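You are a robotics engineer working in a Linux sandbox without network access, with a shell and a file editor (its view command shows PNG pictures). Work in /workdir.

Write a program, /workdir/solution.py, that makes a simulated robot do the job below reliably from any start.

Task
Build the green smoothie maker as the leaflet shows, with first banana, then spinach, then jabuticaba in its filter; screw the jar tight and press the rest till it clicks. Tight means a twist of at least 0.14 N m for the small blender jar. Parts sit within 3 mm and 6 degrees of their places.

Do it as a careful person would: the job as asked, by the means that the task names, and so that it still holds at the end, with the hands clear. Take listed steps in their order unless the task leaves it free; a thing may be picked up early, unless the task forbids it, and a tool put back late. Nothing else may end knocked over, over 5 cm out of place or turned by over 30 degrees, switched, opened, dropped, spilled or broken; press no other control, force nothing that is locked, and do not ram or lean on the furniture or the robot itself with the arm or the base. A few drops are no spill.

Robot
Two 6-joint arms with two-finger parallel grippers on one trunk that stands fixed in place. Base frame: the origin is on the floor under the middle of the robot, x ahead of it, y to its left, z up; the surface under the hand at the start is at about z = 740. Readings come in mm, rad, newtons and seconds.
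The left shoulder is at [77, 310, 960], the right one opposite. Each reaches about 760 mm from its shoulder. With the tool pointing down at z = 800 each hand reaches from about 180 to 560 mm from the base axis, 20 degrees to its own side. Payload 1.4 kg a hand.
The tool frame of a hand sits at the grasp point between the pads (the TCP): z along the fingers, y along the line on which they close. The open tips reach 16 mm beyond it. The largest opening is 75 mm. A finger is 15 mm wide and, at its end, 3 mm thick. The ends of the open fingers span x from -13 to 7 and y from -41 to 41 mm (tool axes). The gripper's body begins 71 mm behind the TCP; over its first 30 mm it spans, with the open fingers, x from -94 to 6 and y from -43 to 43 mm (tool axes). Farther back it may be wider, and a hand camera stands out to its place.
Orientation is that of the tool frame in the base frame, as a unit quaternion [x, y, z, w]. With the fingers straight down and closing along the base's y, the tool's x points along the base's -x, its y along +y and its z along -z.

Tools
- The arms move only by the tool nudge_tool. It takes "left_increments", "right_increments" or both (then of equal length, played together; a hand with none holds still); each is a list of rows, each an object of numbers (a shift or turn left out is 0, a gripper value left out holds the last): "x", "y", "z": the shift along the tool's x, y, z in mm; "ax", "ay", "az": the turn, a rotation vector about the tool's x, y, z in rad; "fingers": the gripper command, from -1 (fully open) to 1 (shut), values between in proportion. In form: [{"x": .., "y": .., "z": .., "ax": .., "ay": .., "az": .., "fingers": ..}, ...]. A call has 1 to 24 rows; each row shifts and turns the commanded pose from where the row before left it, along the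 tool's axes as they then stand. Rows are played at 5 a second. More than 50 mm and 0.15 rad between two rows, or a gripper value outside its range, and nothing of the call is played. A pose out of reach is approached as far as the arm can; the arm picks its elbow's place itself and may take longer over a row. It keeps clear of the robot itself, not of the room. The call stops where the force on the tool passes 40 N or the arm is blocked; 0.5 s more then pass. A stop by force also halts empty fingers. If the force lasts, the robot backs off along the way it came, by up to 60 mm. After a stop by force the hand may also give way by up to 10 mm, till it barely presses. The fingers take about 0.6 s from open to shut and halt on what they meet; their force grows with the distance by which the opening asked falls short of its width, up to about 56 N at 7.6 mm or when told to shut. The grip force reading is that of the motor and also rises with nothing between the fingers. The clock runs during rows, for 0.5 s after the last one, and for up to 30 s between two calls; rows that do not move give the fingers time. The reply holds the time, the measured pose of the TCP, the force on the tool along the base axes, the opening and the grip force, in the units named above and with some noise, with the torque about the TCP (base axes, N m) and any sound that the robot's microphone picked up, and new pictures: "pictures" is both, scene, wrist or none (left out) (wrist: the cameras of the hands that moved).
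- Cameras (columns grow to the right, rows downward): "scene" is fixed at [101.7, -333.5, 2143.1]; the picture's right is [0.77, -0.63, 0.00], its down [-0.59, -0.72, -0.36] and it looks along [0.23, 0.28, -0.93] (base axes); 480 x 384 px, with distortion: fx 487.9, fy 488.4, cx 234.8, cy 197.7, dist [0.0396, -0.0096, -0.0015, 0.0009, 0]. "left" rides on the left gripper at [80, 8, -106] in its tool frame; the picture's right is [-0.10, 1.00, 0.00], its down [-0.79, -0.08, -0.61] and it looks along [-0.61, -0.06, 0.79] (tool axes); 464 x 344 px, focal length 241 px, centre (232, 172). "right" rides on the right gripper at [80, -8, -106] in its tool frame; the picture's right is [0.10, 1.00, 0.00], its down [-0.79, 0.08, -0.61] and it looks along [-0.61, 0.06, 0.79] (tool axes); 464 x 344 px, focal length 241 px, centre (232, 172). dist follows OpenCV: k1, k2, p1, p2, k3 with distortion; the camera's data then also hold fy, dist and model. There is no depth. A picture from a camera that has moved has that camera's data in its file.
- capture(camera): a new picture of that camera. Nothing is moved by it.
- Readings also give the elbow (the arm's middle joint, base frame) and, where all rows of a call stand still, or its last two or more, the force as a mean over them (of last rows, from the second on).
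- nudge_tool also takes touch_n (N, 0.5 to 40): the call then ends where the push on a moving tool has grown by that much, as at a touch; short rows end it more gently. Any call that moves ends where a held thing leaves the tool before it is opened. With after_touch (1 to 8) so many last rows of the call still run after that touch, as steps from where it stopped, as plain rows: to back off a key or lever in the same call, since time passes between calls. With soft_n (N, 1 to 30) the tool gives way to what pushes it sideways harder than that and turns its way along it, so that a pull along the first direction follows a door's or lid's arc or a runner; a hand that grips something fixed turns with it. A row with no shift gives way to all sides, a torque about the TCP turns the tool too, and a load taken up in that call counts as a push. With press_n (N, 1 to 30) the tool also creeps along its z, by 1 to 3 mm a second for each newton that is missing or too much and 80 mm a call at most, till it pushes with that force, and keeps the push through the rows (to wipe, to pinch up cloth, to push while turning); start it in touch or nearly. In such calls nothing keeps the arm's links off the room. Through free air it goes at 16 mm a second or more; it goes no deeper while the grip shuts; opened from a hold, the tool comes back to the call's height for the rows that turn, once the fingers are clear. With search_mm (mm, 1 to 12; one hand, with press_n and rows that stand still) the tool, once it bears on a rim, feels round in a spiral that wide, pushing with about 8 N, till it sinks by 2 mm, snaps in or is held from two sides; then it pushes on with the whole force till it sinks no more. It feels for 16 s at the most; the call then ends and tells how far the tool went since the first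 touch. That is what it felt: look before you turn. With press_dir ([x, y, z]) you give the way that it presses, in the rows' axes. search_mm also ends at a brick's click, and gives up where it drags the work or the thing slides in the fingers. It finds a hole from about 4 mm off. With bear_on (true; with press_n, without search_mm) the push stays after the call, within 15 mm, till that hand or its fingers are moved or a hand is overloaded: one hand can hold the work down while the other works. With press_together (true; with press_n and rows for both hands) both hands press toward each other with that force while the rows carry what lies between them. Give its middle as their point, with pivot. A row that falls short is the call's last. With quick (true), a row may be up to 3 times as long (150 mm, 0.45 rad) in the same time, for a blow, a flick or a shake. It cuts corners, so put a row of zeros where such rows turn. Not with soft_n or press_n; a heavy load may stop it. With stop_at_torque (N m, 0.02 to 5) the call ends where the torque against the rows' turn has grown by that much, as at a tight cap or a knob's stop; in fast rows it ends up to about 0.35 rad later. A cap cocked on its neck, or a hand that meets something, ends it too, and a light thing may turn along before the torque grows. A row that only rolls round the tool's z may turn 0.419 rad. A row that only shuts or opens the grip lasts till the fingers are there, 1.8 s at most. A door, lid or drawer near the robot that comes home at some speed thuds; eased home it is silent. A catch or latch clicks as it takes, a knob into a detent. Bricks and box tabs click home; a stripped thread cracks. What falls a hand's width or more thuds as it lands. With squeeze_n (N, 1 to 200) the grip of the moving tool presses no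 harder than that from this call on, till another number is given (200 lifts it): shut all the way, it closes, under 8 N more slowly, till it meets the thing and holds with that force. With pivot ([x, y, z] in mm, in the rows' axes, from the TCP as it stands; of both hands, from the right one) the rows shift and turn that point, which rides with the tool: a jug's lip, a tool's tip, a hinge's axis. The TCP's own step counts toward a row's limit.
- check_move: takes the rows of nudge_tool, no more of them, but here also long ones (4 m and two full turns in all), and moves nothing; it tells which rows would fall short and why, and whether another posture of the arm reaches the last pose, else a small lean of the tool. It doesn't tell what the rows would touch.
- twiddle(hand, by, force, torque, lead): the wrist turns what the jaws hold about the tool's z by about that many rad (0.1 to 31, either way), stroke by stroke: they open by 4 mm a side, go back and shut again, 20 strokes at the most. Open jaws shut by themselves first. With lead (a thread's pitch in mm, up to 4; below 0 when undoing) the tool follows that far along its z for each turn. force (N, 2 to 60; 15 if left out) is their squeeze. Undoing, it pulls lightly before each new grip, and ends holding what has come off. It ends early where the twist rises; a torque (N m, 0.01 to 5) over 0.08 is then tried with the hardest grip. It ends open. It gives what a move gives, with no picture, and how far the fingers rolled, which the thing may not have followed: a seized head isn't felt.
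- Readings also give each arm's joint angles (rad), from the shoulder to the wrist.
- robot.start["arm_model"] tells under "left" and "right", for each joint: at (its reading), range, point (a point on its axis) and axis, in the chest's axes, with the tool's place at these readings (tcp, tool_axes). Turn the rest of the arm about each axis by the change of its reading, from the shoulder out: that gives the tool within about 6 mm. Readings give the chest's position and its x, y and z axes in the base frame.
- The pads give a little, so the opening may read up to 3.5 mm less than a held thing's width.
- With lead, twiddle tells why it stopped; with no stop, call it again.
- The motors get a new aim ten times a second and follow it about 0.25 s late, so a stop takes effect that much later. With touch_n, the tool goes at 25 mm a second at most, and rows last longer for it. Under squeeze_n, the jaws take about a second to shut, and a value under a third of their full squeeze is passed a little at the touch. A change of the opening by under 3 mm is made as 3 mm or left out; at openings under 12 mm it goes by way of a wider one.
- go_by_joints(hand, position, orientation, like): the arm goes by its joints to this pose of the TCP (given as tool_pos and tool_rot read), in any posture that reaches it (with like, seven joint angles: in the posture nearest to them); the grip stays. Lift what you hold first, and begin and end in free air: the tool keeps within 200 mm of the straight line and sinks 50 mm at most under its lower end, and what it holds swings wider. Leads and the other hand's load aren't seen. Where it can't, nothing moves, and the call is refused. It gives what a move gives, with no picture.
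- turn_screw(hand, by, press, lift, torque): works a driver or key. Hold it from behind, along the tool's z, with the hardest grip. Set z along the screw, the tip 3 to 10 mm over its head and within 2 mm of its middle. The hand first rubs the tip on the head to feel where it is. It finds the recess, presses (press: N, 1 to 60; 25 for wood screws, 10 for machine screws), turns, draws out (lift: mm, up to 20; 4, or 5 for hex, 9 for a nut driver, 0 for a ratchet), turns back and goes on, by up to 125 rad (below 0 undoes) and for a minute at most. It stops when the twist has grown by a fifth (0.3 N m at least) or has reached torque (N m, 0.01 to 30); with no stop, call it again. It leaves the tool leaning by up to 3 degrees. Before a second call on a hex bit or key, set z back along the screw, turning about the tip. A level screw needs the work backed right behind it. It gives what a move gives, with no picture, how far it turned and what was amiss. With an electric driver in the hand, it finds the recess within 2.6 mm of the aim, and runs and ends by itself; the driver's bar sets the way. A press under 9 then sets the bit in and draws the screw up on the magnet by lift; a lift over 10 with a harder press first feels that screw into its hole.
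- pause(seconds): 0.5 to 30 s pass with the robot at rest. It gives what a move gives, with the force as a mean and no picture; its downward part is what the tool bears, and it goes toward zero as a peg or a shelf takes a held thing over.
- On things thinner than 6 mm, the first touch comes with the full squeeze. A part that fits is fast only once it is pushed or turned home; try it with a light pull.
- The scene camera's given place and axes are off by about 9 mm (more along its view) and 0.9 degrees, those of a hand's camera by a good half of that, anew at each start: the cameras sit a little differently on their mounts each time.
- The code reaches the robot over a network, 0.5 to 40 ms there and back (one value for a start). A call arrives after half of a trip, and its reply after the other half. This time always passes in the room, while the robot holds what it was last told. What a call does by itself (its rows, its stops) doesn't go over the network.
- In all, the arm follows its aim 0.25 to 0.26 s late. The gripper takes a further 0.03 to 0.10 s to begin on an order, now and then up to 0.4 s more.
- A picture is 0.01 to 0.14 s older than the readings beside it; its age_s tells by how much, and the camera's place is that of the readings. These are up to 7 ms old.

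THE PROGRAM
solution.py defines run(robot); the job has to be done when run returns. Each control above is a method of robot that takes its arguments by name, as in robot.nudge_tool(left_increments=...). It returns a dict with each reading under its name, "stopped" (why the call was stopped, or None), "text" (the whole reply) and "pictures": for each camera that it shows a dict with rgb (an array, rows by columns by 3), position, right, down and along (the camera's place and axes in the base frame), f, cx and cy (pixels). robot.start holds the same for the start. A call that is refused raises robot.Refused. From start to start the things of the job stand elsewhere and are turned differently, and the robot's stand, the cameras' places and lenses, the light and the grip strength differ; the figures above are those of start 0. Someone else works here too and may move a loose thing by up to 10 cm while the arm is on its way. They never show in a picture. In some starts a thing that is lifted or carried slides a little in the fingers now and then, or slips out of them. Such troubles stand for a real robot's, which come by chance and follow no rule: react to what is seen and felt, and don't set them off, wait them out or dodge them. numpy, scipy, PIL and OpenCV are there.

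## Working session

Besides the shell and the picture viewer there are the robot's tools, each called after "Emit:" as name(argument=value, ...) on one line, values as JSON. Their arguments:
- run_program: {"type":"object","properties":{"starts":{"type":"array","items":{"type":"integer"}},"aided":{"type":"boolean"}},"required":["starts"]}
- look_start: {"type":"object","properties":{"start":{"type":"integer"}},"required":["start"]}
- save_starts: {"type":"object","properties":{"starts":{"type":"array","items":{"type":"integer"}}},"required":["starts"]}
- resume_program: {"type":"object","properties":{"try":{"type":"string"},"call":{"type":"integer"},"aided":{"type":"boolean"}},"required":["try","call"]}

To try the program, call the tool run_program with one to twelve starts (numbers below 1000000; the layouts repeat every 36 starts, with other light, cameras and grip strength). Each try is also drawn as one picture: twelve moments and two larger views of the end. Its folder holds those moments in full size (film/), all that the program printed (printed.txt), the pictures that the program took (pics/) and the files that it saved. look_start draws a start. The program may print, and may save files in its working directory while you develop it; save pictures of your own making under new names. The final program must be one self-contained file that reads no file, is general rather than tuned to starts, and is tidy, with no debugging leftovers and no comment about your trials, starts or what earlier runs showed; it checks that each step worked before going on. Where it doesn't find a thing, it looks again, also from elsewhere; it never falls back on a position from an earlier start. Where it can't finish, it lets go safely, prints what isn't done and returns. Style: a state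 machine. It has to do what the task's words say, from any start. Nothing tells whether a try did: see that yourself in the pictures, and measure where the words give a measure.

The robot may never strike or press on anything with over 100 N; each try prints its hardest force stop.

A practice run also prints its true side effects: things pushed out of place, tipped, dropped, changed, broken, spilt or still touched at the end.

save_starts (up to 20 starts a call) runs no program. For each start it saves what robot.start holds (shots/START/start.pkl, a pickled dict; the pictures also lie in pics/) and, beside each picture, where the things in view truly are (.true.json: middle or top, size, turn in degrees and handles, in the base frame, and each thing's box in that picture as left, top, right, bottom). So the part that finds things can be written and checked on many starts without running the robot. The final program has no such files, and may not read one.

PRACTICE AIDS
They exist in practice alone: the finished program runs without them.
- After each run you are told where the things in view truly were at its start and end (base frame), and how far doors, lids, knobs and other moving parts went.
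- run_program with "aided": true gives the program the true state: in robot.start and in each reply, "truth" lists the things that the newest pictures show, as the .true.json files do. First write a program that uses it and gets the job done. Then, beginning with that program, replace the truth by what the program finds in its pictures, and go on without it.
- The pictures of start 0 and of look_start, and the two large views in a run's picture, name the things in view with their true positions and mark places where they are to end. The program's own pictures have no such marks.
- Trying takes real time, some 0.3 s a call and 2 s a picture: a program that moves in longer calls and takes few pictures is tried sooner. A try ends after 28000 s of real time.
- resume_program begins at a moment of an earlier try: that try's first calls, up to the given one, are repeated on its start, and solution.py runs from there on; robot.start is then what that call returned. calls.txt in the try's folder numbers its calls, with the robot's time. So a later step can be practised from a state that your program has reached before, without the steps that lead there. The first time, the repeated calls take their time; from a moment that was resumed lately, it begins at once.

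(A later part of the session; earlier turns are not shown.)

```bash
cd /workdir && sed -n '262,312p;478,560p' runs/043_start10/log.txt | cut -c1-200
```

```text
  settle [-2.9 -2.  4. ] -> [1.1 -0.5 1.1] 9
  #334 t500 r {'squeeze_n': 7} f [-0.1 0.1 -0.1] w 4.0 gf 8.4 | 
  #335 t501 r {'squeeze_n': 200} f [0.5 0.6 -0.2] w 3.4 gf 53.0 |  tw0.05
 look120 #341 l:
  stroke 60 pitch 58 rim 49.1 screwed 59 handle -175 twist 0.00 true: jar -169.0 tilt 0 35.0 coll -121.0 6.0 base -117.0
  settle [-1.6 -2.4 5.2] -> [-0.7 0. -0.3] 9
  #354 t539 r {'squeeze_n': 7} f [-0.4 -0.3 0.8] w 4.2 gf 7.8 | 
  #355 t540 r {'squeeze_n': 200} f [-1.7 0.1 0.2] w 3.4 gf 52.5 |  tw0.04
 look121 #361 l:
  stroke 60 pitch 58 rim 50.1 screwed 118 handle 126 twist 0.00 true: jar 136.0 tilt 0 34.0 coll -120.0 6.0 base -117.0
  settle [-2.9 -4.  6.1] -> [-0.6 0.4 -1.2] 2
  #367 t567 r {'squeeze_n': 7} f [-1.8 0.2 -0.4] w 4.3 gf 8.1 | 
  #368 t568 r {'squeeze_n': 200} f [-1.8 0. -0.2] w 3.8 gf 53.0 |  tw-0.00
 look122 #374 l:
  stroke 60 pitch 58 rim 48.3 screwed 177 handle 67 twist 0.00 true: jar 80.0 tilt 0 33.0 coll -119.0 6.0 base -117.0
  settle [-3.3 -0.8 3.8] -> [-0. -0.5 0.3] 5
  #383 t601 r {'squeeze_n': 7} f [-0.5 -0.3 0.5] w 4.5 gf 8.4 | 
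  #384 t602 r {'squeeze_n': 200} f [0.9 0.7 0. ] w 3.9 gf 53.3 |  tw0.03
 look123 #390 l:
  stroke 60 pitch 56 rim 46.9 screwed 237 handle 8 twist 0.00 true: jar 23.0 tilt 0 32.0 coll -120.0 6.0 base -117.0
screw: the right arm cannot reach [594. -49. 1025.]
== RECOVER jar #397 t633 try1
 look124 #400 l: base 0.66 coll 0.82
== SCREW jar #400 t637 try1
 look125 #401 l: base 0.66 coll 0.84
 look126 #402 l:
 look127 #403 r: base 0.67 coll 0.86
  bearing jar near 8 -> 26 true 23.0
  settle [-1.1 -2.2 9. ] -> [-0.1 0.6 0.1] 6
  #412 t654 r {'squeeze_n': 7} f [-0.6 -1. -0.9] w 3.9 gf 8.2 | 
  #413 t655 r {'squeeze_n': 200} f [-0.3 1.3 0.2] w 3.1 gf 52.6 |  tw0.13
 look128 #419 l:
  stroke 31 pitch 56 rim 47.2 screwed 267 handle -4 twist 0.00 true: jar -7.0 tilt 0 32.0 coll -119.0 6.0 base -117.0
  settle [-1.6 -2.  4.2] -> [0. 0.9 1. ] 3
  #426 t681 r {'squeeze_n': 7} f [-0.4 -0.2 0.3] w 4.0 gf 7.6 | 
  #427 t682 r {'squeeze_n': 200} f [0.9 -0.2 -0.1] w 3.4 gf 53.2 |  tw0.08
 look129 #433 l:
  stroke 31 pitch 56 rim 48.0 screwed 297 handle -34 twist 0.00 true: jar -34.0 tilt 0 31.0 coll -119.0 6.0 base -117.0
== TIGHTEN jar #433 t694 try1
 look130 #438 l: base 0.71 coll 0.72
 look131 #441 l: base 0.74 coll 0.84
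 look132 #443 l: base 0.71 coll 0.89
  settle [-2.8 -2.7 7.5] -> [-0.6 -1.1 1.3] 11
  #459 t741 r {'squeeze_n': 7} f [0.5 1.5 0.8] w 3.4 gf 7.5 | 
  #460 t742 r {'squeeze_n': 200} f [0.4 0. 0.6] w 2.9 gf 53.2 |  tw0.12 tw0.14 tw0.14 tw-0.04 tw0.10 tw0.12 tw-0.01 tw0.11 tw0.11 tw0.09 tw-0.00 tw0.10 tw0.11 tw0.06
 look133 #479 l:
  stroke 60 pitch 56 rim 46.8 screwed 356 handle -93 twist 0.10 true: jar -94.0 tilt 0 31.0 coll -120.0 6.0 base -117.0
  settle [-3.2 -3. -3.6] -> [0.7 0.6 -2.3] 4
  #487 t796 r {'squeeze_n': 7} f [0.6 0.8 -0.3] w 3.8 gf 18.1 | 
  #488 t798 r {'squeeze_n': 200} f [-0.8 0.4 0. ] w 3.8 gf 18.4 |  tw0.10 tw0.22 tw0.18 tw0.18 tw0.32 tw0.30 tw0.80
 look134 #500 l:
 look212 #707 l: lid 0.72
  settle [0. -1.1 3.3] -> [0.2 -0.5 -0.2] 2
  #710 t1145 l {'squeeze_n': 50} f [-0.6 -0.2 1.7] w 46.2 gf 53.1 | 
 look213 #712 l: lid 0.75
  in hand [19. -0. 24.2] axis [-45.7  0.2 -34.5]
  lid est [577.3 212.1 778.8] tilt 1.4 | err [4.3 -11.9  0.3] true tilt 1 yaw -86
== CARRY lid #712 t1147 try0
 look214 #713 r: base 0.74 coll 0.57
 look215 #717 r: base 0.72 coll 0.58 -jar 0.24 -filt 0.00 lid 0.81(2)
 look216 #718 l: jar 0.49(2) filt 0.50 lid 0.85
  lid est [1.  3.5 201.6] tilt 0.8 | err [0.6 -0.3 -0.9] true tilt 1 yaw -108
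== INSERT lid #719 t1159 try0
 look217 #720 r: base 0.71 coll 0.57 -jar 0.23 -filt 0.00 lid 0.73
 look218 #721 l: jar 0.47 filt 0.48 lid 0.85
  lid est [1.9  0.2 190.5] tilt 0.2 | err [0.5 0.4 0. ] true tilt 0 yaw -108
  settle [1.5 1.2 3.5] -> [-0.6 0.3 7. ] 11
 look219 #733 r: base 0.64/0.71 coll 0.55 -jar 0.22 -filt 0.00 lid 0.75
 look220 #734 l: jar 0.54 filt 0.43 lid 0.86
  lid est [-0.5  0.5 193.8] tilt 1.6 | err [0.  0.7 -0.7] true tilt 2 yaw -108
  settle [-0.7 0.2 6.8] -> [-0.3 0.1 0.5] 5
 look221 #740 r: base 0.65/0.72 coll 0.56 jar 0.25 -filt 0.00 lid 0.81
 look222 #741 l: jar 0.44 filt 0.46 lid 0.85
  lid est [-0.3  0.1 187.3] tilt 2.3 | err [0.2 0.3 -0.2] true tilt 3 yaw -108
  settle [-0.3 -1.9 4.9] -> [-0.5 -0. -1.3] 3
 look223 #746 r: base 0.60/0.71 coll 0.58 -jar 0.24 -filt 0.00 lid 0.80
 look224 #747 l: jar 0.43 filt 0.43 lid 0.84
  lid est [-0.6 -0.4 185.9] tilt 0.2 | err [0.9 0.8 0.4] true tilt 1 yaw -108
 look225 #750 r: base 0.71 coll 0.59 -jar 0.23 -filt 0.00 lid 0.75
 look226 #751 l: jar 0.41 filt 0.50 lid 0.80
  lid est [-0.8  0.2 174.1] tilt 0.3 | err [-0.2 -0.6 -0.4] true tilt 1 yaw -108
  #752 t1210 l f [-2.3 1.3 -0.1] w 46.2 gf 53.3 | heard: snap, pop
  #753 t1213 l f [-3.6 1.5 -0.8] w 46.2 gf 53.2 | stopped in row 10 (left hand): the arm was blocked; the commanded pose is now the measured one
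insert: the left arm fell short: stopped in row 10 (left hand): the arm was blocked; the commanded pose is now the measured one
== RECOVER lid #753 t1213 try1
== CARRY lid #755 t1218 try1
 look227 #756 r: base 0.67 coll 0.56
 look228 #758 r: base 0.67 -coll 0.22 -jar 0.18 -filt 0.21 lid 0.28/0.77(3)
 look229 #759 l: jar 0.37 lid 0.82(2)
  lid est [-5.  4. 179.2] tilt 0.8 | err [1.5 1.2 -0.3] true tilt 1 yaw -109
== INSERT lid #760 t1224 try1
 look230 #761 r: base 0.67 -coll 0.17 -jar 0.16 -filt 0.14 lid 0.77
 look231 #762 l: jar 0.31 -filt 0.00 lid 0.82
  lid est [-1.5  0.7 180.9] tilt 1.3 | err [0.1 -0.1 -0.6] true tilt 1 yaw -109
insert: the left arm cannot reach [559. -10. 1053.]
== RECOVER lid #763 t1228 try2
== CARRY lid #765 t1234 try2
 look232 #766 r: base 0.59 -coll 0.00
 look233 #768 r: base 0.70 -coll 0.12 -jar 0.14 -filt 0.00 lid 0.82
 look234 #769 l: -jar 0.16 -filt 0.00 lid 0.82
  lid est [-2.9  0.7 205.5] tilt 2.6 | err [0.6 0.9 0. ] true tilt 3 yaw -109
== INSERT lid #770 t1238 try2
 look235 #771 r: base 0.67 -coll 0.10 -jar 0.18 -filt 0.00 lid 0.73
 look236 #772 l: -jar 0.19 -filt 0.00 lid 0.82
  lid est [-0.4 -2.1 193.4] tilt 0.6 | err [1.2 1.1 -0.1] true tilt 1 yaw -109
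  settle [0.8 -2.  6.4] -> [0.4 0.5 -0.7] 5
 look237 #778 r: base 0.70 -coll 0.11 -jar 0.22 -filt 0.00 lid 0.80
 look238 #779 l: jar 0.37 -filt 0.00 lid 0.82
  lid est [0.7  0.5 185.5] tilt 0.2 | err [1.2 0.7 0. ] true tilt 0 yaw -109
 look239 #782 r: base 0.71 coll 0.53 -jar 0.20 -filt 0.00 lid 0.77
 look240 #783 l: jar 0.54 lid 0.84
  lid est [0.7  0.3 173.5] tilt 0.7 | err [1.2 0.5 -1. ] true tilt 0 yaw -109
== RELEASE lid #785 t1265 try2
== CHECK lid #788 t1270 try2
 look241 #789 r: base 0.71 coll 0.51 jar 0.27 -filt 0.00 lid 0.80
 look242 #790 l: lid 0.87(2)
  lid est [1.3  0.2 171.9] tilt 0.4 | err [0.8 0.4 -0.6] true tilt 0 yaw -109
== TAMP lid #790 t1270 try2
 look243 #793 r: base 0.70 coll 0.51 jar 0.29 -filt 0.00 lid 0.80
 look244 #794 l: lid 0.86
  lid est [1.3  0.2 171.9] tilt 0.4 | err [0.9 0.3 -0.6] true tilt 0 yaw -109
  settle [-0.5 0.5 11.3] -> [-2.7 1.3 13.6] 11
== CHECK lid #814 t1317 try2
 look245 #815 r: base 0.70 coll 0.50 jar 0.27 -filt 0.00 lid 0.80
 look246 #816 l: lid 0.87
  lid est [1.2  0.1 172. ] tilt 0.4 | err [0.7 0.3 -0.5] true tilt 0 yaw -109
check: the lid has not clicked
== REGRIP lid #816 t1317 try3
 look247 #817 r: base 0.70 coll 0.50
 look248 #820 r: base 0.70 coll 0.51 jar 0.26 -filt 0.00 lid 0.79
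 look249 #821 l: lid 0.87
  lid est [1.1  0.1 172. ] tilt 0.4 | err [0.6 0.3 -0.5] true tilt 0 yaw -109
  settle [-0.8 0.7 2.3] -> [-0.2 -0.7 -0.2] 3
  #826 t1331 l {'squeeze_n': 50} f [-2.8 1.1 -0.2] w 46.4 gf 52.4 | 
```

View /workdir/runs/043_start10/film.png

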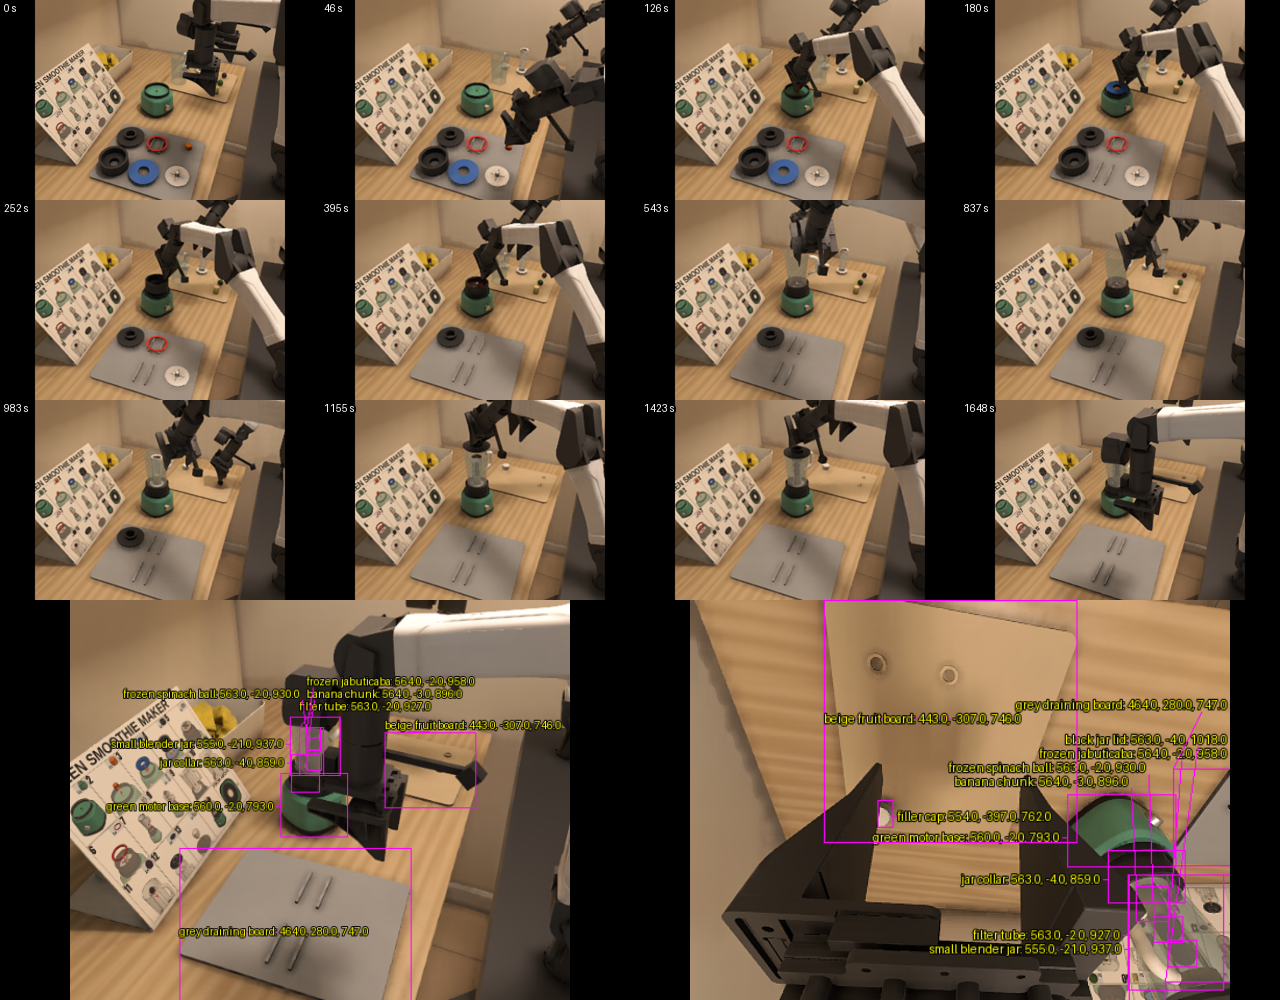

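```bash
cd /workdir && wc -l src/*.py && cat src/f_job.py
```

```text
  134 src/a_geometry.py
   99 src/b_shapes.py
  180 src/c_vision.py
  349 src/d_belief.py
  281 src/e_arm.py
  669 src/f_job.py
 1712 total


# ---------------------------------------------------------------- the job

@dataclass(frozen=True)
class Step:
    """How a part is gripped and set in."""
    name: str
    low: float              # height of the fingertips over its foot
    width: float            # of what they pinch
    squeeze: float          # N
    mouth: float            # height of its foot over the base's deck where it is lined up,
    down: float             # where it is let go,
    seat: float             # and where it comes to rest
    wall: float = 0.0       # radius of the wall that is pinched, unless it is gripped across
    flare: float = 0.0      # rad by which that wall widens upward
    weight: float = 0.0     # N, where it bends the arm
    touch: float = 0.0      # N with which it is set down, unless it is let fall
    face: tuple = ()        # where to press for a catch to close: height over the deck, and the fingers' opening
    clicks: bool = False    # it has a catch of its own


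STEPS = (
    Step("clutch", 6, 23.5, 40, 16, 2, 0.4, touch=3, face=(17.4, 10), clicks=True),
    Step("pad", 1.5, 30.1, 14, 19, 19, 0, wall=34.2, face=(17.4, 10)),
    Step("collar", 27, 8.5, 50, 20, 7, 6, wall=45, touch=3, face=(22, 42), clicks=True),
    Step("impeller", 13.5, 12.7, 50, 54, 22, 22, touch=3, face=(44, 3)),
    Step("gasket", -1, 7.8, 12, 52, 52, 26, wall=35.8, face=(44, 3)),
    Step("jar", 134, 4.0, 200, 54, 35, 35, wall=47.4, flare=0.093, weight=3, touch=1.5),
    Step("filter", 129, 40.5, 30, 42, 30, 26),
    Step("banana", 27, 26.9, 3.5, 171, 152, 44),
    Step("spinach", 10, 27.6, 3.5, 171, 162, 83.5),
    Step("jabuticaba", 9, 25.5, 3.5, 171, 162, 112.5),
    Step("lid", 15, 46.7, 50, 187, 172.5, 172, touch=3, face=(185, 66), clicks=True),
    Step("cap", 17, 40.2, 50, 205, 187.5, 187, touch=3, face=(215, 20), clicks=True),
)
FRUIT = ("banana", "spinach", "jabuticaba")
BALLS = FRUIT[1:]
LANDMARKS = ("base", "collar", "pad", "jar", "filter", "lid")
SEARCH_ORDER = ("pad", "gasket", "clutch", *FRUIT[::-1], "base", "collar", "lid", "filter", "jar", "cap", "impeller")

# Rounds of poses (x, y, z, yaw, pitch) from which the left camera sees the table; the right one mirrors them.
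LOOKOUTS = (((330, 300, 1005, 0, 0), (430, 300, 980, 0, 8), (440, 120, 990, -0.4, 20), (320, 300, 935, 0, 45)),
            ((380, 400, 990, -0.5, 20), (380, 200, 990, 0.5, 20), (260, 200, 1000, -0.4, 0), (500, 300, 980, 0, 25)))

MOST_TRIES = 8          # for each part
CLICK_FORCES = (22, 26)     # N
THREAD_PITCH = 4.0
THREAD_TURN = 6.32      # rad till the jar is tight
STROKE = 1.05           # rad that the wrist turns the jar in one go
SWINGS = (-0.45, 0.35)  # rad by which a hand at the base may point beside its straight way there
SNUG, TIGHT = 0.2, 0.3  # N m over the twist of the free thread: the least that counts, and the aim
HOLD_FORCE = 9.0        # N
HANDLE_LIMIT = -2.85    # the bearing at which the jar's handle would meet the hand that holds the collar


class State(Enum):
    SURVEY = auto()     # find all parts
    LOCATE = auto()     # make sure of the next one
    SEEK = auto()       # find it anew
    GRASP = auto()
    CARRY = auto()
    INSERT = auto()
    RELEASE = auto()
    CHECK = auto()
    TAMP = auto()       # press it with the fingertips till it clicks
    LEVEL = auto()      # tap a rubber ring that hangs askew
    REGRIP = auto()     # take up any other part that does
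    SCREW = auto()
    TIGHTEN = auto()
    ADVANCE = auto()
    RECOVER = auto()
    PUT_BACK = auto()
    GIVE_UP = auto()
    FINISH = auto()
    END = auto()


class Job:
    """The state machine. Each state has a method of its name, which returns the next state.

    One arm, the worker, handles the part while the other one, the observer, watches from the side.
    """

    def __init__(self, robot):
        self.robot = robot
        self.arms = [Arm(robot, side, slice(i * LIMB_ERRORS, (i + 1) * LIMB_ERRORS)) for i, side in enumerate(SIDES)]
        self.belief = Belief(self.arms)
        for arm in self.arms:
            arm.belief = self.belief
        self.worker, self.observer = self.arms
        self.parts = self.belief.parts
        self.base = self.parts["base"]
        self.state, self.todo, self.tries = State.SURVEY, list(STEPS), 0
        self.yaw, self.pitch, self.aside, self.swing = 0.0, 0.0, 0.0, 0.0   # of the present grip
        self.origin = None                                  # where the part was taken from, and at what yaw
        self.sank, self.tamped = False, False
        self.knob, self.rim = 0.0, 49.4                     # the bearing of the base's knob; the radius of the jar's rim
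        self.screwed, self.free_twists = 0.0, []

    def run(self):
        while self.state is not State.END:
            try:
                self.state = getattr(self, self.state.name.lower())()
            except (Trouble, self.robot.Refused) as trouble:
                following = self.again(State.RECOVER, trouble)
                self.state = {State.GIVE_UP: State.FINISH, State.FINISH: State.END}.get(self.state, following)
        print(f"Not done: {', '.join(step.name for step in self.todo)}." if self.todo else "The smoothie maker is built.")

    def again(self, state, why):
        """Another try from this state, unless there have been too many."""
        print(f"{self.state.name.lower()}: {why}")
        self.tries += 1
        return state if self.tries <= MOST_TRIES else State.GIVE_UP

    @property
    def step(self):
        return self.todo[0]

    @property
    def part(self):
        return self.parts[self.step.name]

    @property
    def top(self):
        """The height over the deck of what is built so far."""
        return max(part.foot[2] + part.shape.height for part in self.parts.values()
                   if self.base in (part, part.carrier)) - self.base.foot[2]

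    def on_axis(self, height):
        return carry(self.base.pose, height * UP)

    def off_seat(self, height):
        """How far the part lies from having its foot at this height over the deck."""
        pivot = self.part.shape.pivot
        return carry(self.part.pose, pivot * UP) - self.on_axis(height + pivot)

    def seat(self, height, deviations):
        self.belief.put(self.part, pose_of(turn(self.part.yaw * UP), height * UP), deviations, self.base)

    def gripping(self):
        return 0.4 * self.step.width < self.worker.opening < self.step.width + 6

    # ------------------------------------------------------------ seeing

    def sight_loose(self, view, but=()):
        """The parts on the table that are seen where they should be, and those that are missed there."""
        shown = [part for part in map(self.parts.get, SEARCH_ORDER) if part.found and not part.carrier
                 and part not in but and self.belief.shown_share(view, part) > 0.45]
        seen = [part for part in shown if self.belief.sight(view, part)]
        return seen, [part for part in shown if part not in seen]

    def sight_landmarks(self, view, names=LANDMARKS[:2]):
        return any([self.belief.sight(view, part, 0 if part.carrier else 3) for part in map(self.parts.get, names)
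                    if self.base in (part, part.carrier) and part is not self.part])

    def watch(self, leeway=3):
        """Both cameras look at the assembly. Tells whether the part was seen, or is held too deep in the jar for that."""
        seen = deep = self.part.held and self.off_seat(self.top - 45)[2] < 0
        for arm in (self.observer, self.worker):
            view = arm.look()
            if not self.sight_landmarks(view) and arm is self.observer:
                raise Trouble("the base is not seen where it was")
            self.sight_landmarks(view, LANDMARKS[2:])
            seen |= self.belief.sight(view, self.part, 0 if deep else leeway)
        return seen

    def lookouts(self):
        return [[(arm, pose_of(leaning(sign * yaw, pitch), (x, sign * y, z)))
                 for arm, sign in zip(self.arms, (1, -1)) for x, y, z, yaw, pitch in poses] for poses in LOOKOUTS]

    def look_for(self, parts, rounds, height_doubt):
        """Looks from round after round of poses till all these parts are found. Tells whether they were."""
        views = []
        for posts in rounds:
            for arm, pose in posts:
                if parts and pose is not None and arm.reaches(pose, 0.62) and self.part.carrier is not arm:
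                    arm.travel(pose, opening=OPEN)
                    views.append(arm.look())
                    self.sight_loose(views[-1], but=parts)
                    parts = [part for part in parts if part.pale or not self.belief.search(views[-1:], part, height_doubt)]
            parts = [part for part in parts if not self.belief.search(views, part, height_doubt)]
        return not parts

    def find_anew(self, arm, part, height_doubt):
        """Looks for the part about its last place, and then all over the table."""
        near = [(arm, arm.vantage(part.foot + part.shape.height / 2 * UP, 330, slant, swing))
                for slant, swing in ((48, 0), (55, 0.5), (55, -0.5), (35, 0))] if part.found else []
        if not self.look_for([part], [near, *self.lookouts()], height_doubt):
            raise Trouble(f"the {part.name} is not to be found")

    def observe(self, elsewhere=False):
        """Brings the observer to its post, and makes sure of the base."""
        arm, height = self.observer, (self.step.mouth + self.part.shape.height) / 2
        distance, swing = (400, 0.45) if self.step.name == "jar" else (340 + 0.6 * self.step.wall, 0.25)
        for _ in range(3):
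            pose = arm.vantage(self.on_axis(height), distance, 62 - 8 * elsewhere, swing - 0.5 * elsewhere, below=12)
            if pose is None:
                raise Trouble(f"the {arm.side} arm has no place to watch the base from")
            if np.linalg.norm(pose[:3, 3] - arm.pose[:3, 3]) > 25:
                arm.travel(pose, opening=OPEN)
            view = arm.look()
            if self.sight_landmarks(view):
                return
            if not self.belief.search([view], self.base, 1.0):
                self.find_anew(arm, self.base, 1.0)
        raise Trouble("the base is not seen from the side")

    def look_twice(self):
        """A view of the assembly from each arm."""
        views = [arm.look() for arm in self.arms]
        for view in views:
            self.sight_landmarks(view)
        return views

    # ------------------------------------------------------------ picking up

    def survey(self):
        rounds = self.lookouts()
        for arm in self.arms:
            arm.go(next(pose for posted, pose in rounds[0] if posted is arm), opening=OPEN)
            pictures = [Picture(self.robot.start["pictures"][arm.side]), arm.look().picture]
            arm.mount = fit_mount(pictures, arm.mount, OPEN)
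        self.look_for([self.parts[name] for name in SEARCH_ORDER if not self.parts[name].found], rounds, 0.7)
        if not self.base.found:
            raise Trouble("the base is not to be found")
        return State.LOCATE

    def locate(self):
        part = self.part
        if not part.found:
            return self.again(State.SEEK, f"the {part.name} has not been seen yet")
        self.worker, self.observer = self.arms if part.foot[1] > 0 else self.arms[::-1]
        self.observe()
        if part.name == "jar":
            self.knob = self.belief.find_bearing(self.look_twice(), self.base, KNOB)
        middle, swing = part.foot + part.shape.height / 2 * UP, (0, 0, 0.4, -0.4)[self.tries % 4]
        pose = self.worker.vantage(middle, 235 + 0.6 * part.shape.height, 45, swing)
        if pose is None:
            raise Trouble(f"the {part.name} is out of reach")
        self.worker.travel(pose, opening=self.step.width + 20)
        view = self.worker.look()
        seen, missed = self.sight_loose(view)
        for other in missed:
            if not other.pale and other not in (part, self.base):
                self.belief.search([view], other, 4.0)
        if part not in seen:
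            return self.again(State.SEEK, f"the {part.name} is not where it was")
        if part.name == "jar":
            part.yaw = self.belief.find_bearing([view], part, HANDLE)
        return State.GRASP

    def seek(self):
        self.find_anew(self.worker, self.part, 5.0)
        return State.LOCATE

    def grip(self, point, yaw, pitch, aside):
        """The tool's pose on the part, with the fingertips as low as this point on its axis."""
        return fingertips_at(point, yaw, pitch, aside, 5.5 if self.step.flare else 0, self.step.flare)

    def over(self, gap):
        """The present grip, so far above the part."""
        point = carry(self.part.pose, self.step.low * UP) + gap * UP
        return self.worker.leaned(self.grip(point, self.yaw, self.pitch, self.aside), point, 0.62)

    def handle_turn(self):
        """By how much the jar has to be turned for its handle to end a quarter turn from the knob, as in the leaflet."""
        return wrapped(self.knob + np.pi / 2 + THREAD_TURN - self.part.yaw)

    def plan_grip(self):
        """Chooses a grip that is free here and leans far enough to reach the part's place on the base."""
        arm, step, part, grips = self.worker, self.step, self.part, []
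        point, is_jar = part.foot + step.low * UP, step.name == "jar"
        inner = step.wall if arm.side == "right" else -step.wall
        for aside in {inner, -inner}:
            here, there = (arm.toward(foot, aside) for foot in (part.foot, self.base.foot))
            extra = is_jar * wrapped(self.handle_turn() + here - there)
            swing = np.clip(extra / 2, *SWINGS)
            needed = 2 + next((pitch for pitch in range(22, 70, 2) if step.name in BALLS or all(
                arm.reaches(self.grip(self.on_axis(z + step.low), there + swing, pitch, aside))
                for z in (step.down, step.mouth))), 70)
            for less, turned in product(range(0, 21, 2), (0, 0.25, -0.25, 0.5, -0.5, 0.8, -0.8)):
                yaw = here + np.clip(swing - extra, -0.9, 0.9) + turned
                pose = self.grip(point, yaw, needed - less, aside)
                by_handle = is_jar and np.cos(part.yaw - yaw - np.sign(aside) * np.pi / 2) > 0.6
                if not by_handle and arm.reaches(pose) and arm.reaches(shifted(pose, 45 * UP)):
                    free = min(arm.clearance(pose, but=part), 10)
                    merit = free - less - 3 * abs(turned) - 4 * (aside != inner)
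                    grips += [(merit, yaw, needed - less, aside, swing)] * int(free > 0)
        if not grips:
            raise Trouble(f"there is no free grip on the {step.name}")
        self.yaw, self.pitch, self.aside, self.swing = max(grips)[1:]

    def take(self):
        """Shuts the fingers on the part, from just above it. They centre it between them."""
< truncated lines 304-337 >
...lf, foot, yaw, elbow=0.75):
        """The tool pose that holds the part upright with its foot at this point, or as nearly as the arm reaches."""
        part = self.part
        axes = turn(yaw * UP) @ part.axes.T
        return self.worker.leaned(pose_of(axes, foot - axes @ part.local[:3, 3]), foot + part.shape.pivot * UP, elbow)

    @property
    def yaw_at_base(self):
        return self.worker.toward(self.base.foot, self.aside) + self.swing

    def held_at(self, height):
        elbow = 0.75 if height > self.step.mouth + 12 or self.step.name in BALLS else 0.62
        return self.holding(self.on_axis(height), self.yaw_at_base, elbow)

    @property
    def hover(self):
        return max(self.top + 25, self.step.mouth + 15)

    def slide(self, height, pace, as_it_stands=False):
        """Moves the held part along the base's axis, or from just where it is along a line beside that."""
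        start = self.off_seat(0)[2]
        kept = inverse(self.held_at(start)) @ self.worker.pose if as_it_stands else np.eye(4)
        heights = np.linspace(start, height, int(abs(height - start) / 25) + 2)[1:]
        self.worker.go(*(self.held_at(z) @ kept for z in heights), pace=pace)

    def watch_held(self):
        if not self.gripping():
            raise Trouble(f"the {self.step.name} has left the fingers")
        if not self.watch() and not self.watch(leeway=8):
            raise Trouble(f"the {self.step.name} is not seen in the fingers")

    def carry(self):
        part = self.part
        self.observe()
        self.worker.travel(self.held_at(self.hover), pace=25)
        self.watch_held()
        if part.name == "jar":
            part.yaw = self.belief.find_bearing([self.observer.look()], part, HANDLE, part.yaw, 0.25)
            self.swing = np.clip(self.swing + self.handle_turn(), *SWINGS)
            self.slide(self.hover, pace=10)
            self.watch_held()
        while self.off_seat(self.step.mouth)[2] > 90:
            self.slide(self.off_seat(70)[2], pace=8)
            self.watch_held()
        self.slide(self.step.mouth + 4, pace=6)
        return State.INSERT

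    def line_up(self, beside):
        arm, part, mouth = self.worker, self.part, self.step.mouth
        for _ in range(4):
            self.watch_held()
            if np.linalg.norm(change_between(arm.pose, self.held_at(mouth))[3:5]) > 0.04:
                self.slide(mouth + 4, pace=4)
            elif np.linalg.norm((self.off_seat(mouth) - beside) * (1, 1, 0.5)) < 1.25:
                break
            arm.settle(carry(part.pose, part.shape.pivot * UP), self.on_axis(mouth + part.shape.pivot) + beside)

    def press_home(self):
        for newtons in CLICK_FORCES:
            if self.belief.unsnapped:
                self.worker.press(newtons)

    def insert(self):
        arm, step = self.worker, self.step
        self.belief.unsnapped |= step.clicks
        for beside in (0, 0, *(2.5 * heading(2.5 * k) for k in range(5))):
            self.line_up(beside)
            if step.down < step.mouth:
                self.slide(step.down, pace=2, as_it_stands=True)
                if step.touch:
                    arm.push(step.touch)
                self.watch()
            self.sank = self.off_seat(step.down)[2] < 4
            if self.sank:
                if step.clicks and not step.wall:
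                    self.press_home()
                return State.RELEASE
            if step.touch:
                arm.push(-step.weight)
            self.slide(step.mouth + 4, pace=3)
        raise Trouble(f"the {step.name} does not go in")

    def clear_away(self):
        if self.worker.effort.any():
            self.worker.push(0)
        self.worker.rise(self.on_axis(self.top + 20)[2])

    def release(self):
        arm, step = self.worker, self.step
        if arm.effort.any():
            arm.push(0)
        self.seat(step.seat, spread(1.5, 2, 2))
        arm.set_fingers(max(arm.opening, step.width) + (7 if self.part.shape.rubber else 15))
        self.clear_away()
        self.tamped = False
        return State.CHECK

    # ------------------------------------------------------------ making sure that a part is home

    def seen_about(self, height):
        """Whether the part is seen about this height over the deck, from the observer's post or from another."""
        for elsewhere in (False, True):
            if elsewhere:
                self.observe(elsewhere)
            for deviations in (spread(1, 1.5, 1), spread(3, 5, 6)):
                self.seat(height, deviations)
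                if self.watch():
                    return True
        self.seat(self.step.seat, spread(1))
        return False

    def fruit_fell(self):
        """Whether the filter's mesh has darkened where the fruit is to lie."""
        before, view = self.observer.picture, self.observer.look()
        points = self.on_axis(self.step.seat + 0.6 * self.part.shape.height) + np.array(list(product((-4, 0, 4), repeat=3)))
        return view.picture.darkening(before, carry(inverse(view.camera), points)) > 0.05

    def check(self):
        part, step = self.part, self.step
        if step.name in FRUIT:
            seen = self.fruit_fell()
            askew = not seen and self.seen_about(step.down + 8)
        else:
            seen = self.seen_about(step.seat)
            askew = np.linalg.norm(self.off_seat(step.seat)) > 4.5 + 0.04 * part.shape.pivot or tilt_of(part.pose) > 6
        if step.face and self.belief.unsnapped and not self.tamped and (step.clicks or not askew):
            return State.TAMP
        if step.clicks and self.belief.unsnapped:
            return self.again(State.REGRIP if askew or self.tries % 3 == 2 else State.TAMP, f"the {part.name} has not clicked")
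        if askew and not step.clicks:
            return self.again(State.LEVEL if part.shape.rubber else State.REGRIP, f"the {part.name} sits askew")
        if not seen and not (self.sank and step.touch) and self.look_for([part], self.lookouts()[:1], 5.0):
            return self.again(State.LOCATE, f"the {part.name} has fallen to the table")
        self.seat(step.seat, spread(0.5, 1, 0.5))
        return State.SCREW if step.name == "jar" else State.ADVANCE

    def reach_down(self, spot, opening, ahead=0):
        """Brings the fingertips down onto a spot, which is given in the base's frame."""
        arm = self.worker

        def over(gap):
            point = carry(self.base.pose, spot) + gap * UP
            return arm.leaned(fingertips_at(point, arm.toward(point), self.pitch, ahead=ahead), point, 0.62)

        arm.travel(over(self.top - spot[2] + 15), pace=15, opening=opening)
        self.watch()
        arm.go(over(8), pace=8)
        arm.settle_at(over(5), slack=1.0)
        arm.go(shifted(arm.pose, -6 * UP), pace=3)

    def tamp(self):
        height, opening = self.step.face
        self.reach_down(height * UP, opening, ahead=6 if self.step.name == "collar" else 0)
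        self.worker.push(3)
        self.press_home()
        self.clear_away()
        self.tamped = True
        return State.CHECK

    def level(self):
        part = self.part
        ring = carry(part.local, self.step.wall * np.array([heading(k / 10) for k in range(63)]) + part.shape.height * UP)
        spot = ring[(ring[:, 2] + 0.3 * np.linalg.norm(ring[:, :2], axis=1)).argmax()]
        self.reach_down(spot, 3)
        self.worker.push(4, toward=self.on_axis(spot[2] - 80))
        self.clear_away()
        return State.CHECK

    def regrip(self):
        arm = self.worker
        self.observe()
        self.yaw = self.yaw_at_base
        arm.travel(self.over(self.top + 15 - self.off_seat(0)[2] - self.step.low), pace=15, opening=self.step.width + 15)
        self.watch()
        arm.go(self.over(3), pace=6)
        self.take()
        self.slide(self.hover, pace=5)
        return State.CARRY

    def advance(self):
        self.todo.pop(0)
        self.tries, self.screwed = 0, 0.0
        return State.LOCATE if self.todo else State.FINISH

    # ------------------------------------------------------------ screwing the jar on

    def astride(self, swing, depth, pitch):
        """The worker's pose with the jar's wall between its fingers, which reach so deep below the rim."""
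        point, flare = self.on_axis(self.part.local[2, 3] + self.part.shape.height - depth), self.step.flare
        return fingertips_at(point, self.worker.toward(point) + 0.25 - swing, pitch,
                             flare * depth - self.rim, 0.55 * max(depth, 0), flare)

    def over_rim(self):
        arm = self.worker
        self.pitch = next((pitch for pitch in range(56, 76, 2) if all(
            arm.reaches(self.astride(swing, -6, pitch), 0.7) for swing in (0, STROKE))), 76)
        arm.go(self.astride(0, -8, self.pitch), pace=25, opening=24)

    def pinch_rim(self):
        """Shuts the fingers gently, for a sideways tug pops the collar. Where they pull the hand is where the rim is."""
        arm = self.worker
        self.over_rim()
        arm.go(self.astride(0, 4, self.pitch), pace=5)
        goal = self.astride(0, 7, self.pitch)
        arm.settle_at(goal, slack=0.9)
        before = arm.pose
        for newtons in (7, self.step.squeeze):
            arm.set_fingers(0, squeeze_n=newtons)
        if not self.gripping():
            raise Trouble("the fingers missed the jar's rim")
        self.rim -= np.clip((carry(arm.pose, TIP) - carry(before, TIP)) @ before[:3, 1], -2, 2)

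    def stroke(self, angle, bits=1):
        """Turns the jar clockwise by its rim, pushing it toward its seat, till it is tight. Gives the twist it took."""
        arm, jar, seat = self.worker, self.part, self.on_axis(6)
        self.pinch_rim()
        arm.push(7, seat)
        start, twists, most = arm.pose, [], 0.0
        poses = [turned_about(seat, -turned * UP) @ start for turned in np.linspace(0, angle, int(angle / 0.08) + 2)[1:]]
        for along in np.array_split(poses, min(bits, len(poses))):
            arm.push(7, seat, list(along), pace=18 if bits == 1 else 8)
            twists.append(arm.twist_about(seat))
            if len(twists) > 1:
                most = max(most, np.mean(twists[-2:]) - np.median(self.free_twists))
            if most > TIGHT:
                break
        turned = -change_between(start, arm.pose)[5]
        jar.yaw, self.screwed = jar.yaw - turned, self.screwed + turned
        if self.screwed < THREAD_TURN - 0.7:
            self.free_twists.append(twists[-1])
        self.seat(self.step.seat - THREAD_PITCH * min(self.screwed / (2 * np.pi), 1), spread(0.7, 1, 0.5))
        arm.push(0)
        arm.set_fingers(24)
        arm.rise(jar.foot[2] + jar.shape.height + 6)
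        return most

    def screw(self):
        """Runs the jar down its thread, and leaves the handle where it has room to go on beside a hand on the collar."""
        self.observer, self.worker = self.arms
        self.observe()
        if self.screwed:
            self.part.yaw = self.belief.find_bearing(self.look_twice(), self.part, HANDLE, self.part.yaw, 1.2)
        angle = max(THREAD_TURN - 1.1 - self.screwed, 0)
        if not HANDLE_LIMIT + 1.0 < wrapped(self.part.yaw - angle) < 1.0:
            angle += (self.part.yaw - angle - 0.8) % (2 * np.pi)
        count = int(np.ceil(angle / STROKE))
        for _ in range(count):
            self.stroke(angle / count)
        return State.TIGHTEN

    def tighten(self):
        """The collar or the base would turn with the jar, so the other hand holds them down."""
        holder, twist = self.observer, 0.0
        yaw = holder.toward(self.base.foot) - 0.2

        def over(back, gap):
            return fingertips_at(self.on_axis(47 + gap), yaw, 68, ahead=-26 - back)

        self.over_rim()
        for back, gap, pace in ((90, 40, 35), (25, 12, 15), (0, 7, 6)):
            holder.go(over(back, gap), pace=pace)
            self.sight_landmarks(holder.look())
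        holder.go(over(0, 0), pace=3)
        holder.push(HOLD_FORCE)
        room = wrapped(self.part.yaw) - HANDLE_LIMIT
        while room > 0.2 and twist <= TIGHT:
            twist = max(twist, self.stroke(min(STROKE, room), bits=14))
            room -= STROKE
        holder.push(0)
        holder.go(over(10, 10), over(90, 40), pace=12)
        if twist < SNUG or self.screwed < THREAD_TURN - 0.7 - 0.3 * self.tries:
            return self.again(State.SCREW, "the jar is not tight yet")
        self.seat(30, spread(0.5, 1, 0.5))
        return State.ADVANCE

    # ------------------------------------------------------------ when something goes wrong

    def over_base(self):
        return np.linalg.norm(self.off_seat(0)[:2]) < 15

    def recover(self):
        if not self.base.found:
            return State.SURVEY
        part = self.part
        if part.held and self.gripping():
            self.worker.push(-self.step.weight)
            if self.over_base():
                self.slide(self.hover, pace=6)
            return State.PUT_BACK if self.tries % 3 == 0 else State.CARRY
        if part.held and self.over_base():
            return State.RELEASE
        if part.held:
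            self.belief.put(part, pose_of(position=(*part.foot[:2], part.shape.rests_at)), spread(30, 5))
        self.let_go()
        if part.carrier is self.base:
            self.observe()
            return State.SCREW if self.screwed else State.CHECK
        return State.LOCATE

    def put_back(self):
        arm, (foot, yaw) = self.worker, self.origin
        arm.travel(self.holding(foot + 30 * UP, yaw), pace=25)
        arm.go(self.holding(foot, yaw), pace=4)
        arm.push(0)
        self.belief.put(self.part, pose_of(position=foot), spread(3, 1, 0.3))
        self.let_go()
        return State.LOCATE

    def let_go(self):
        """Takes both hands off whatever they touch."""
        for arm in (self.worker, self.observer):
            if arm.effort.any():
                arm.push(0)
            if arm.opening < self.step.width + 10:
                arm.set_fingers(self.step.width + 15)
            if arm.clearance(arm.pose) < 10:
                tip = carry(arm.pose, CORNER)
                if arm is self.observer:
                    arm.go(shifted(arm.pose, 30 * UP - 90 * heading(arm.toward(tip))), pace=10)
                elif self.base.found and np.linalg.norm((tip - self.base.foot)[:2]) < 70:
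                    self.clear_away()
                else:
                    arm.rise(tip[2] + 45)

    def give_up(self):
        if self.part.held and self.gripping():
            if self.over_base():
                self.slide(self.hover, pace=6)
            self.put_back()
        else:
            self.let_go()
        return State.FINISH

    def finish(self):
        for arm in (self.worker, self.observer):
            arm.travel(next(pose for posted, pose in self.lookouts()[0] if posted is arm))
        return State.END


def run(robot):
    Job(robot).run()
```

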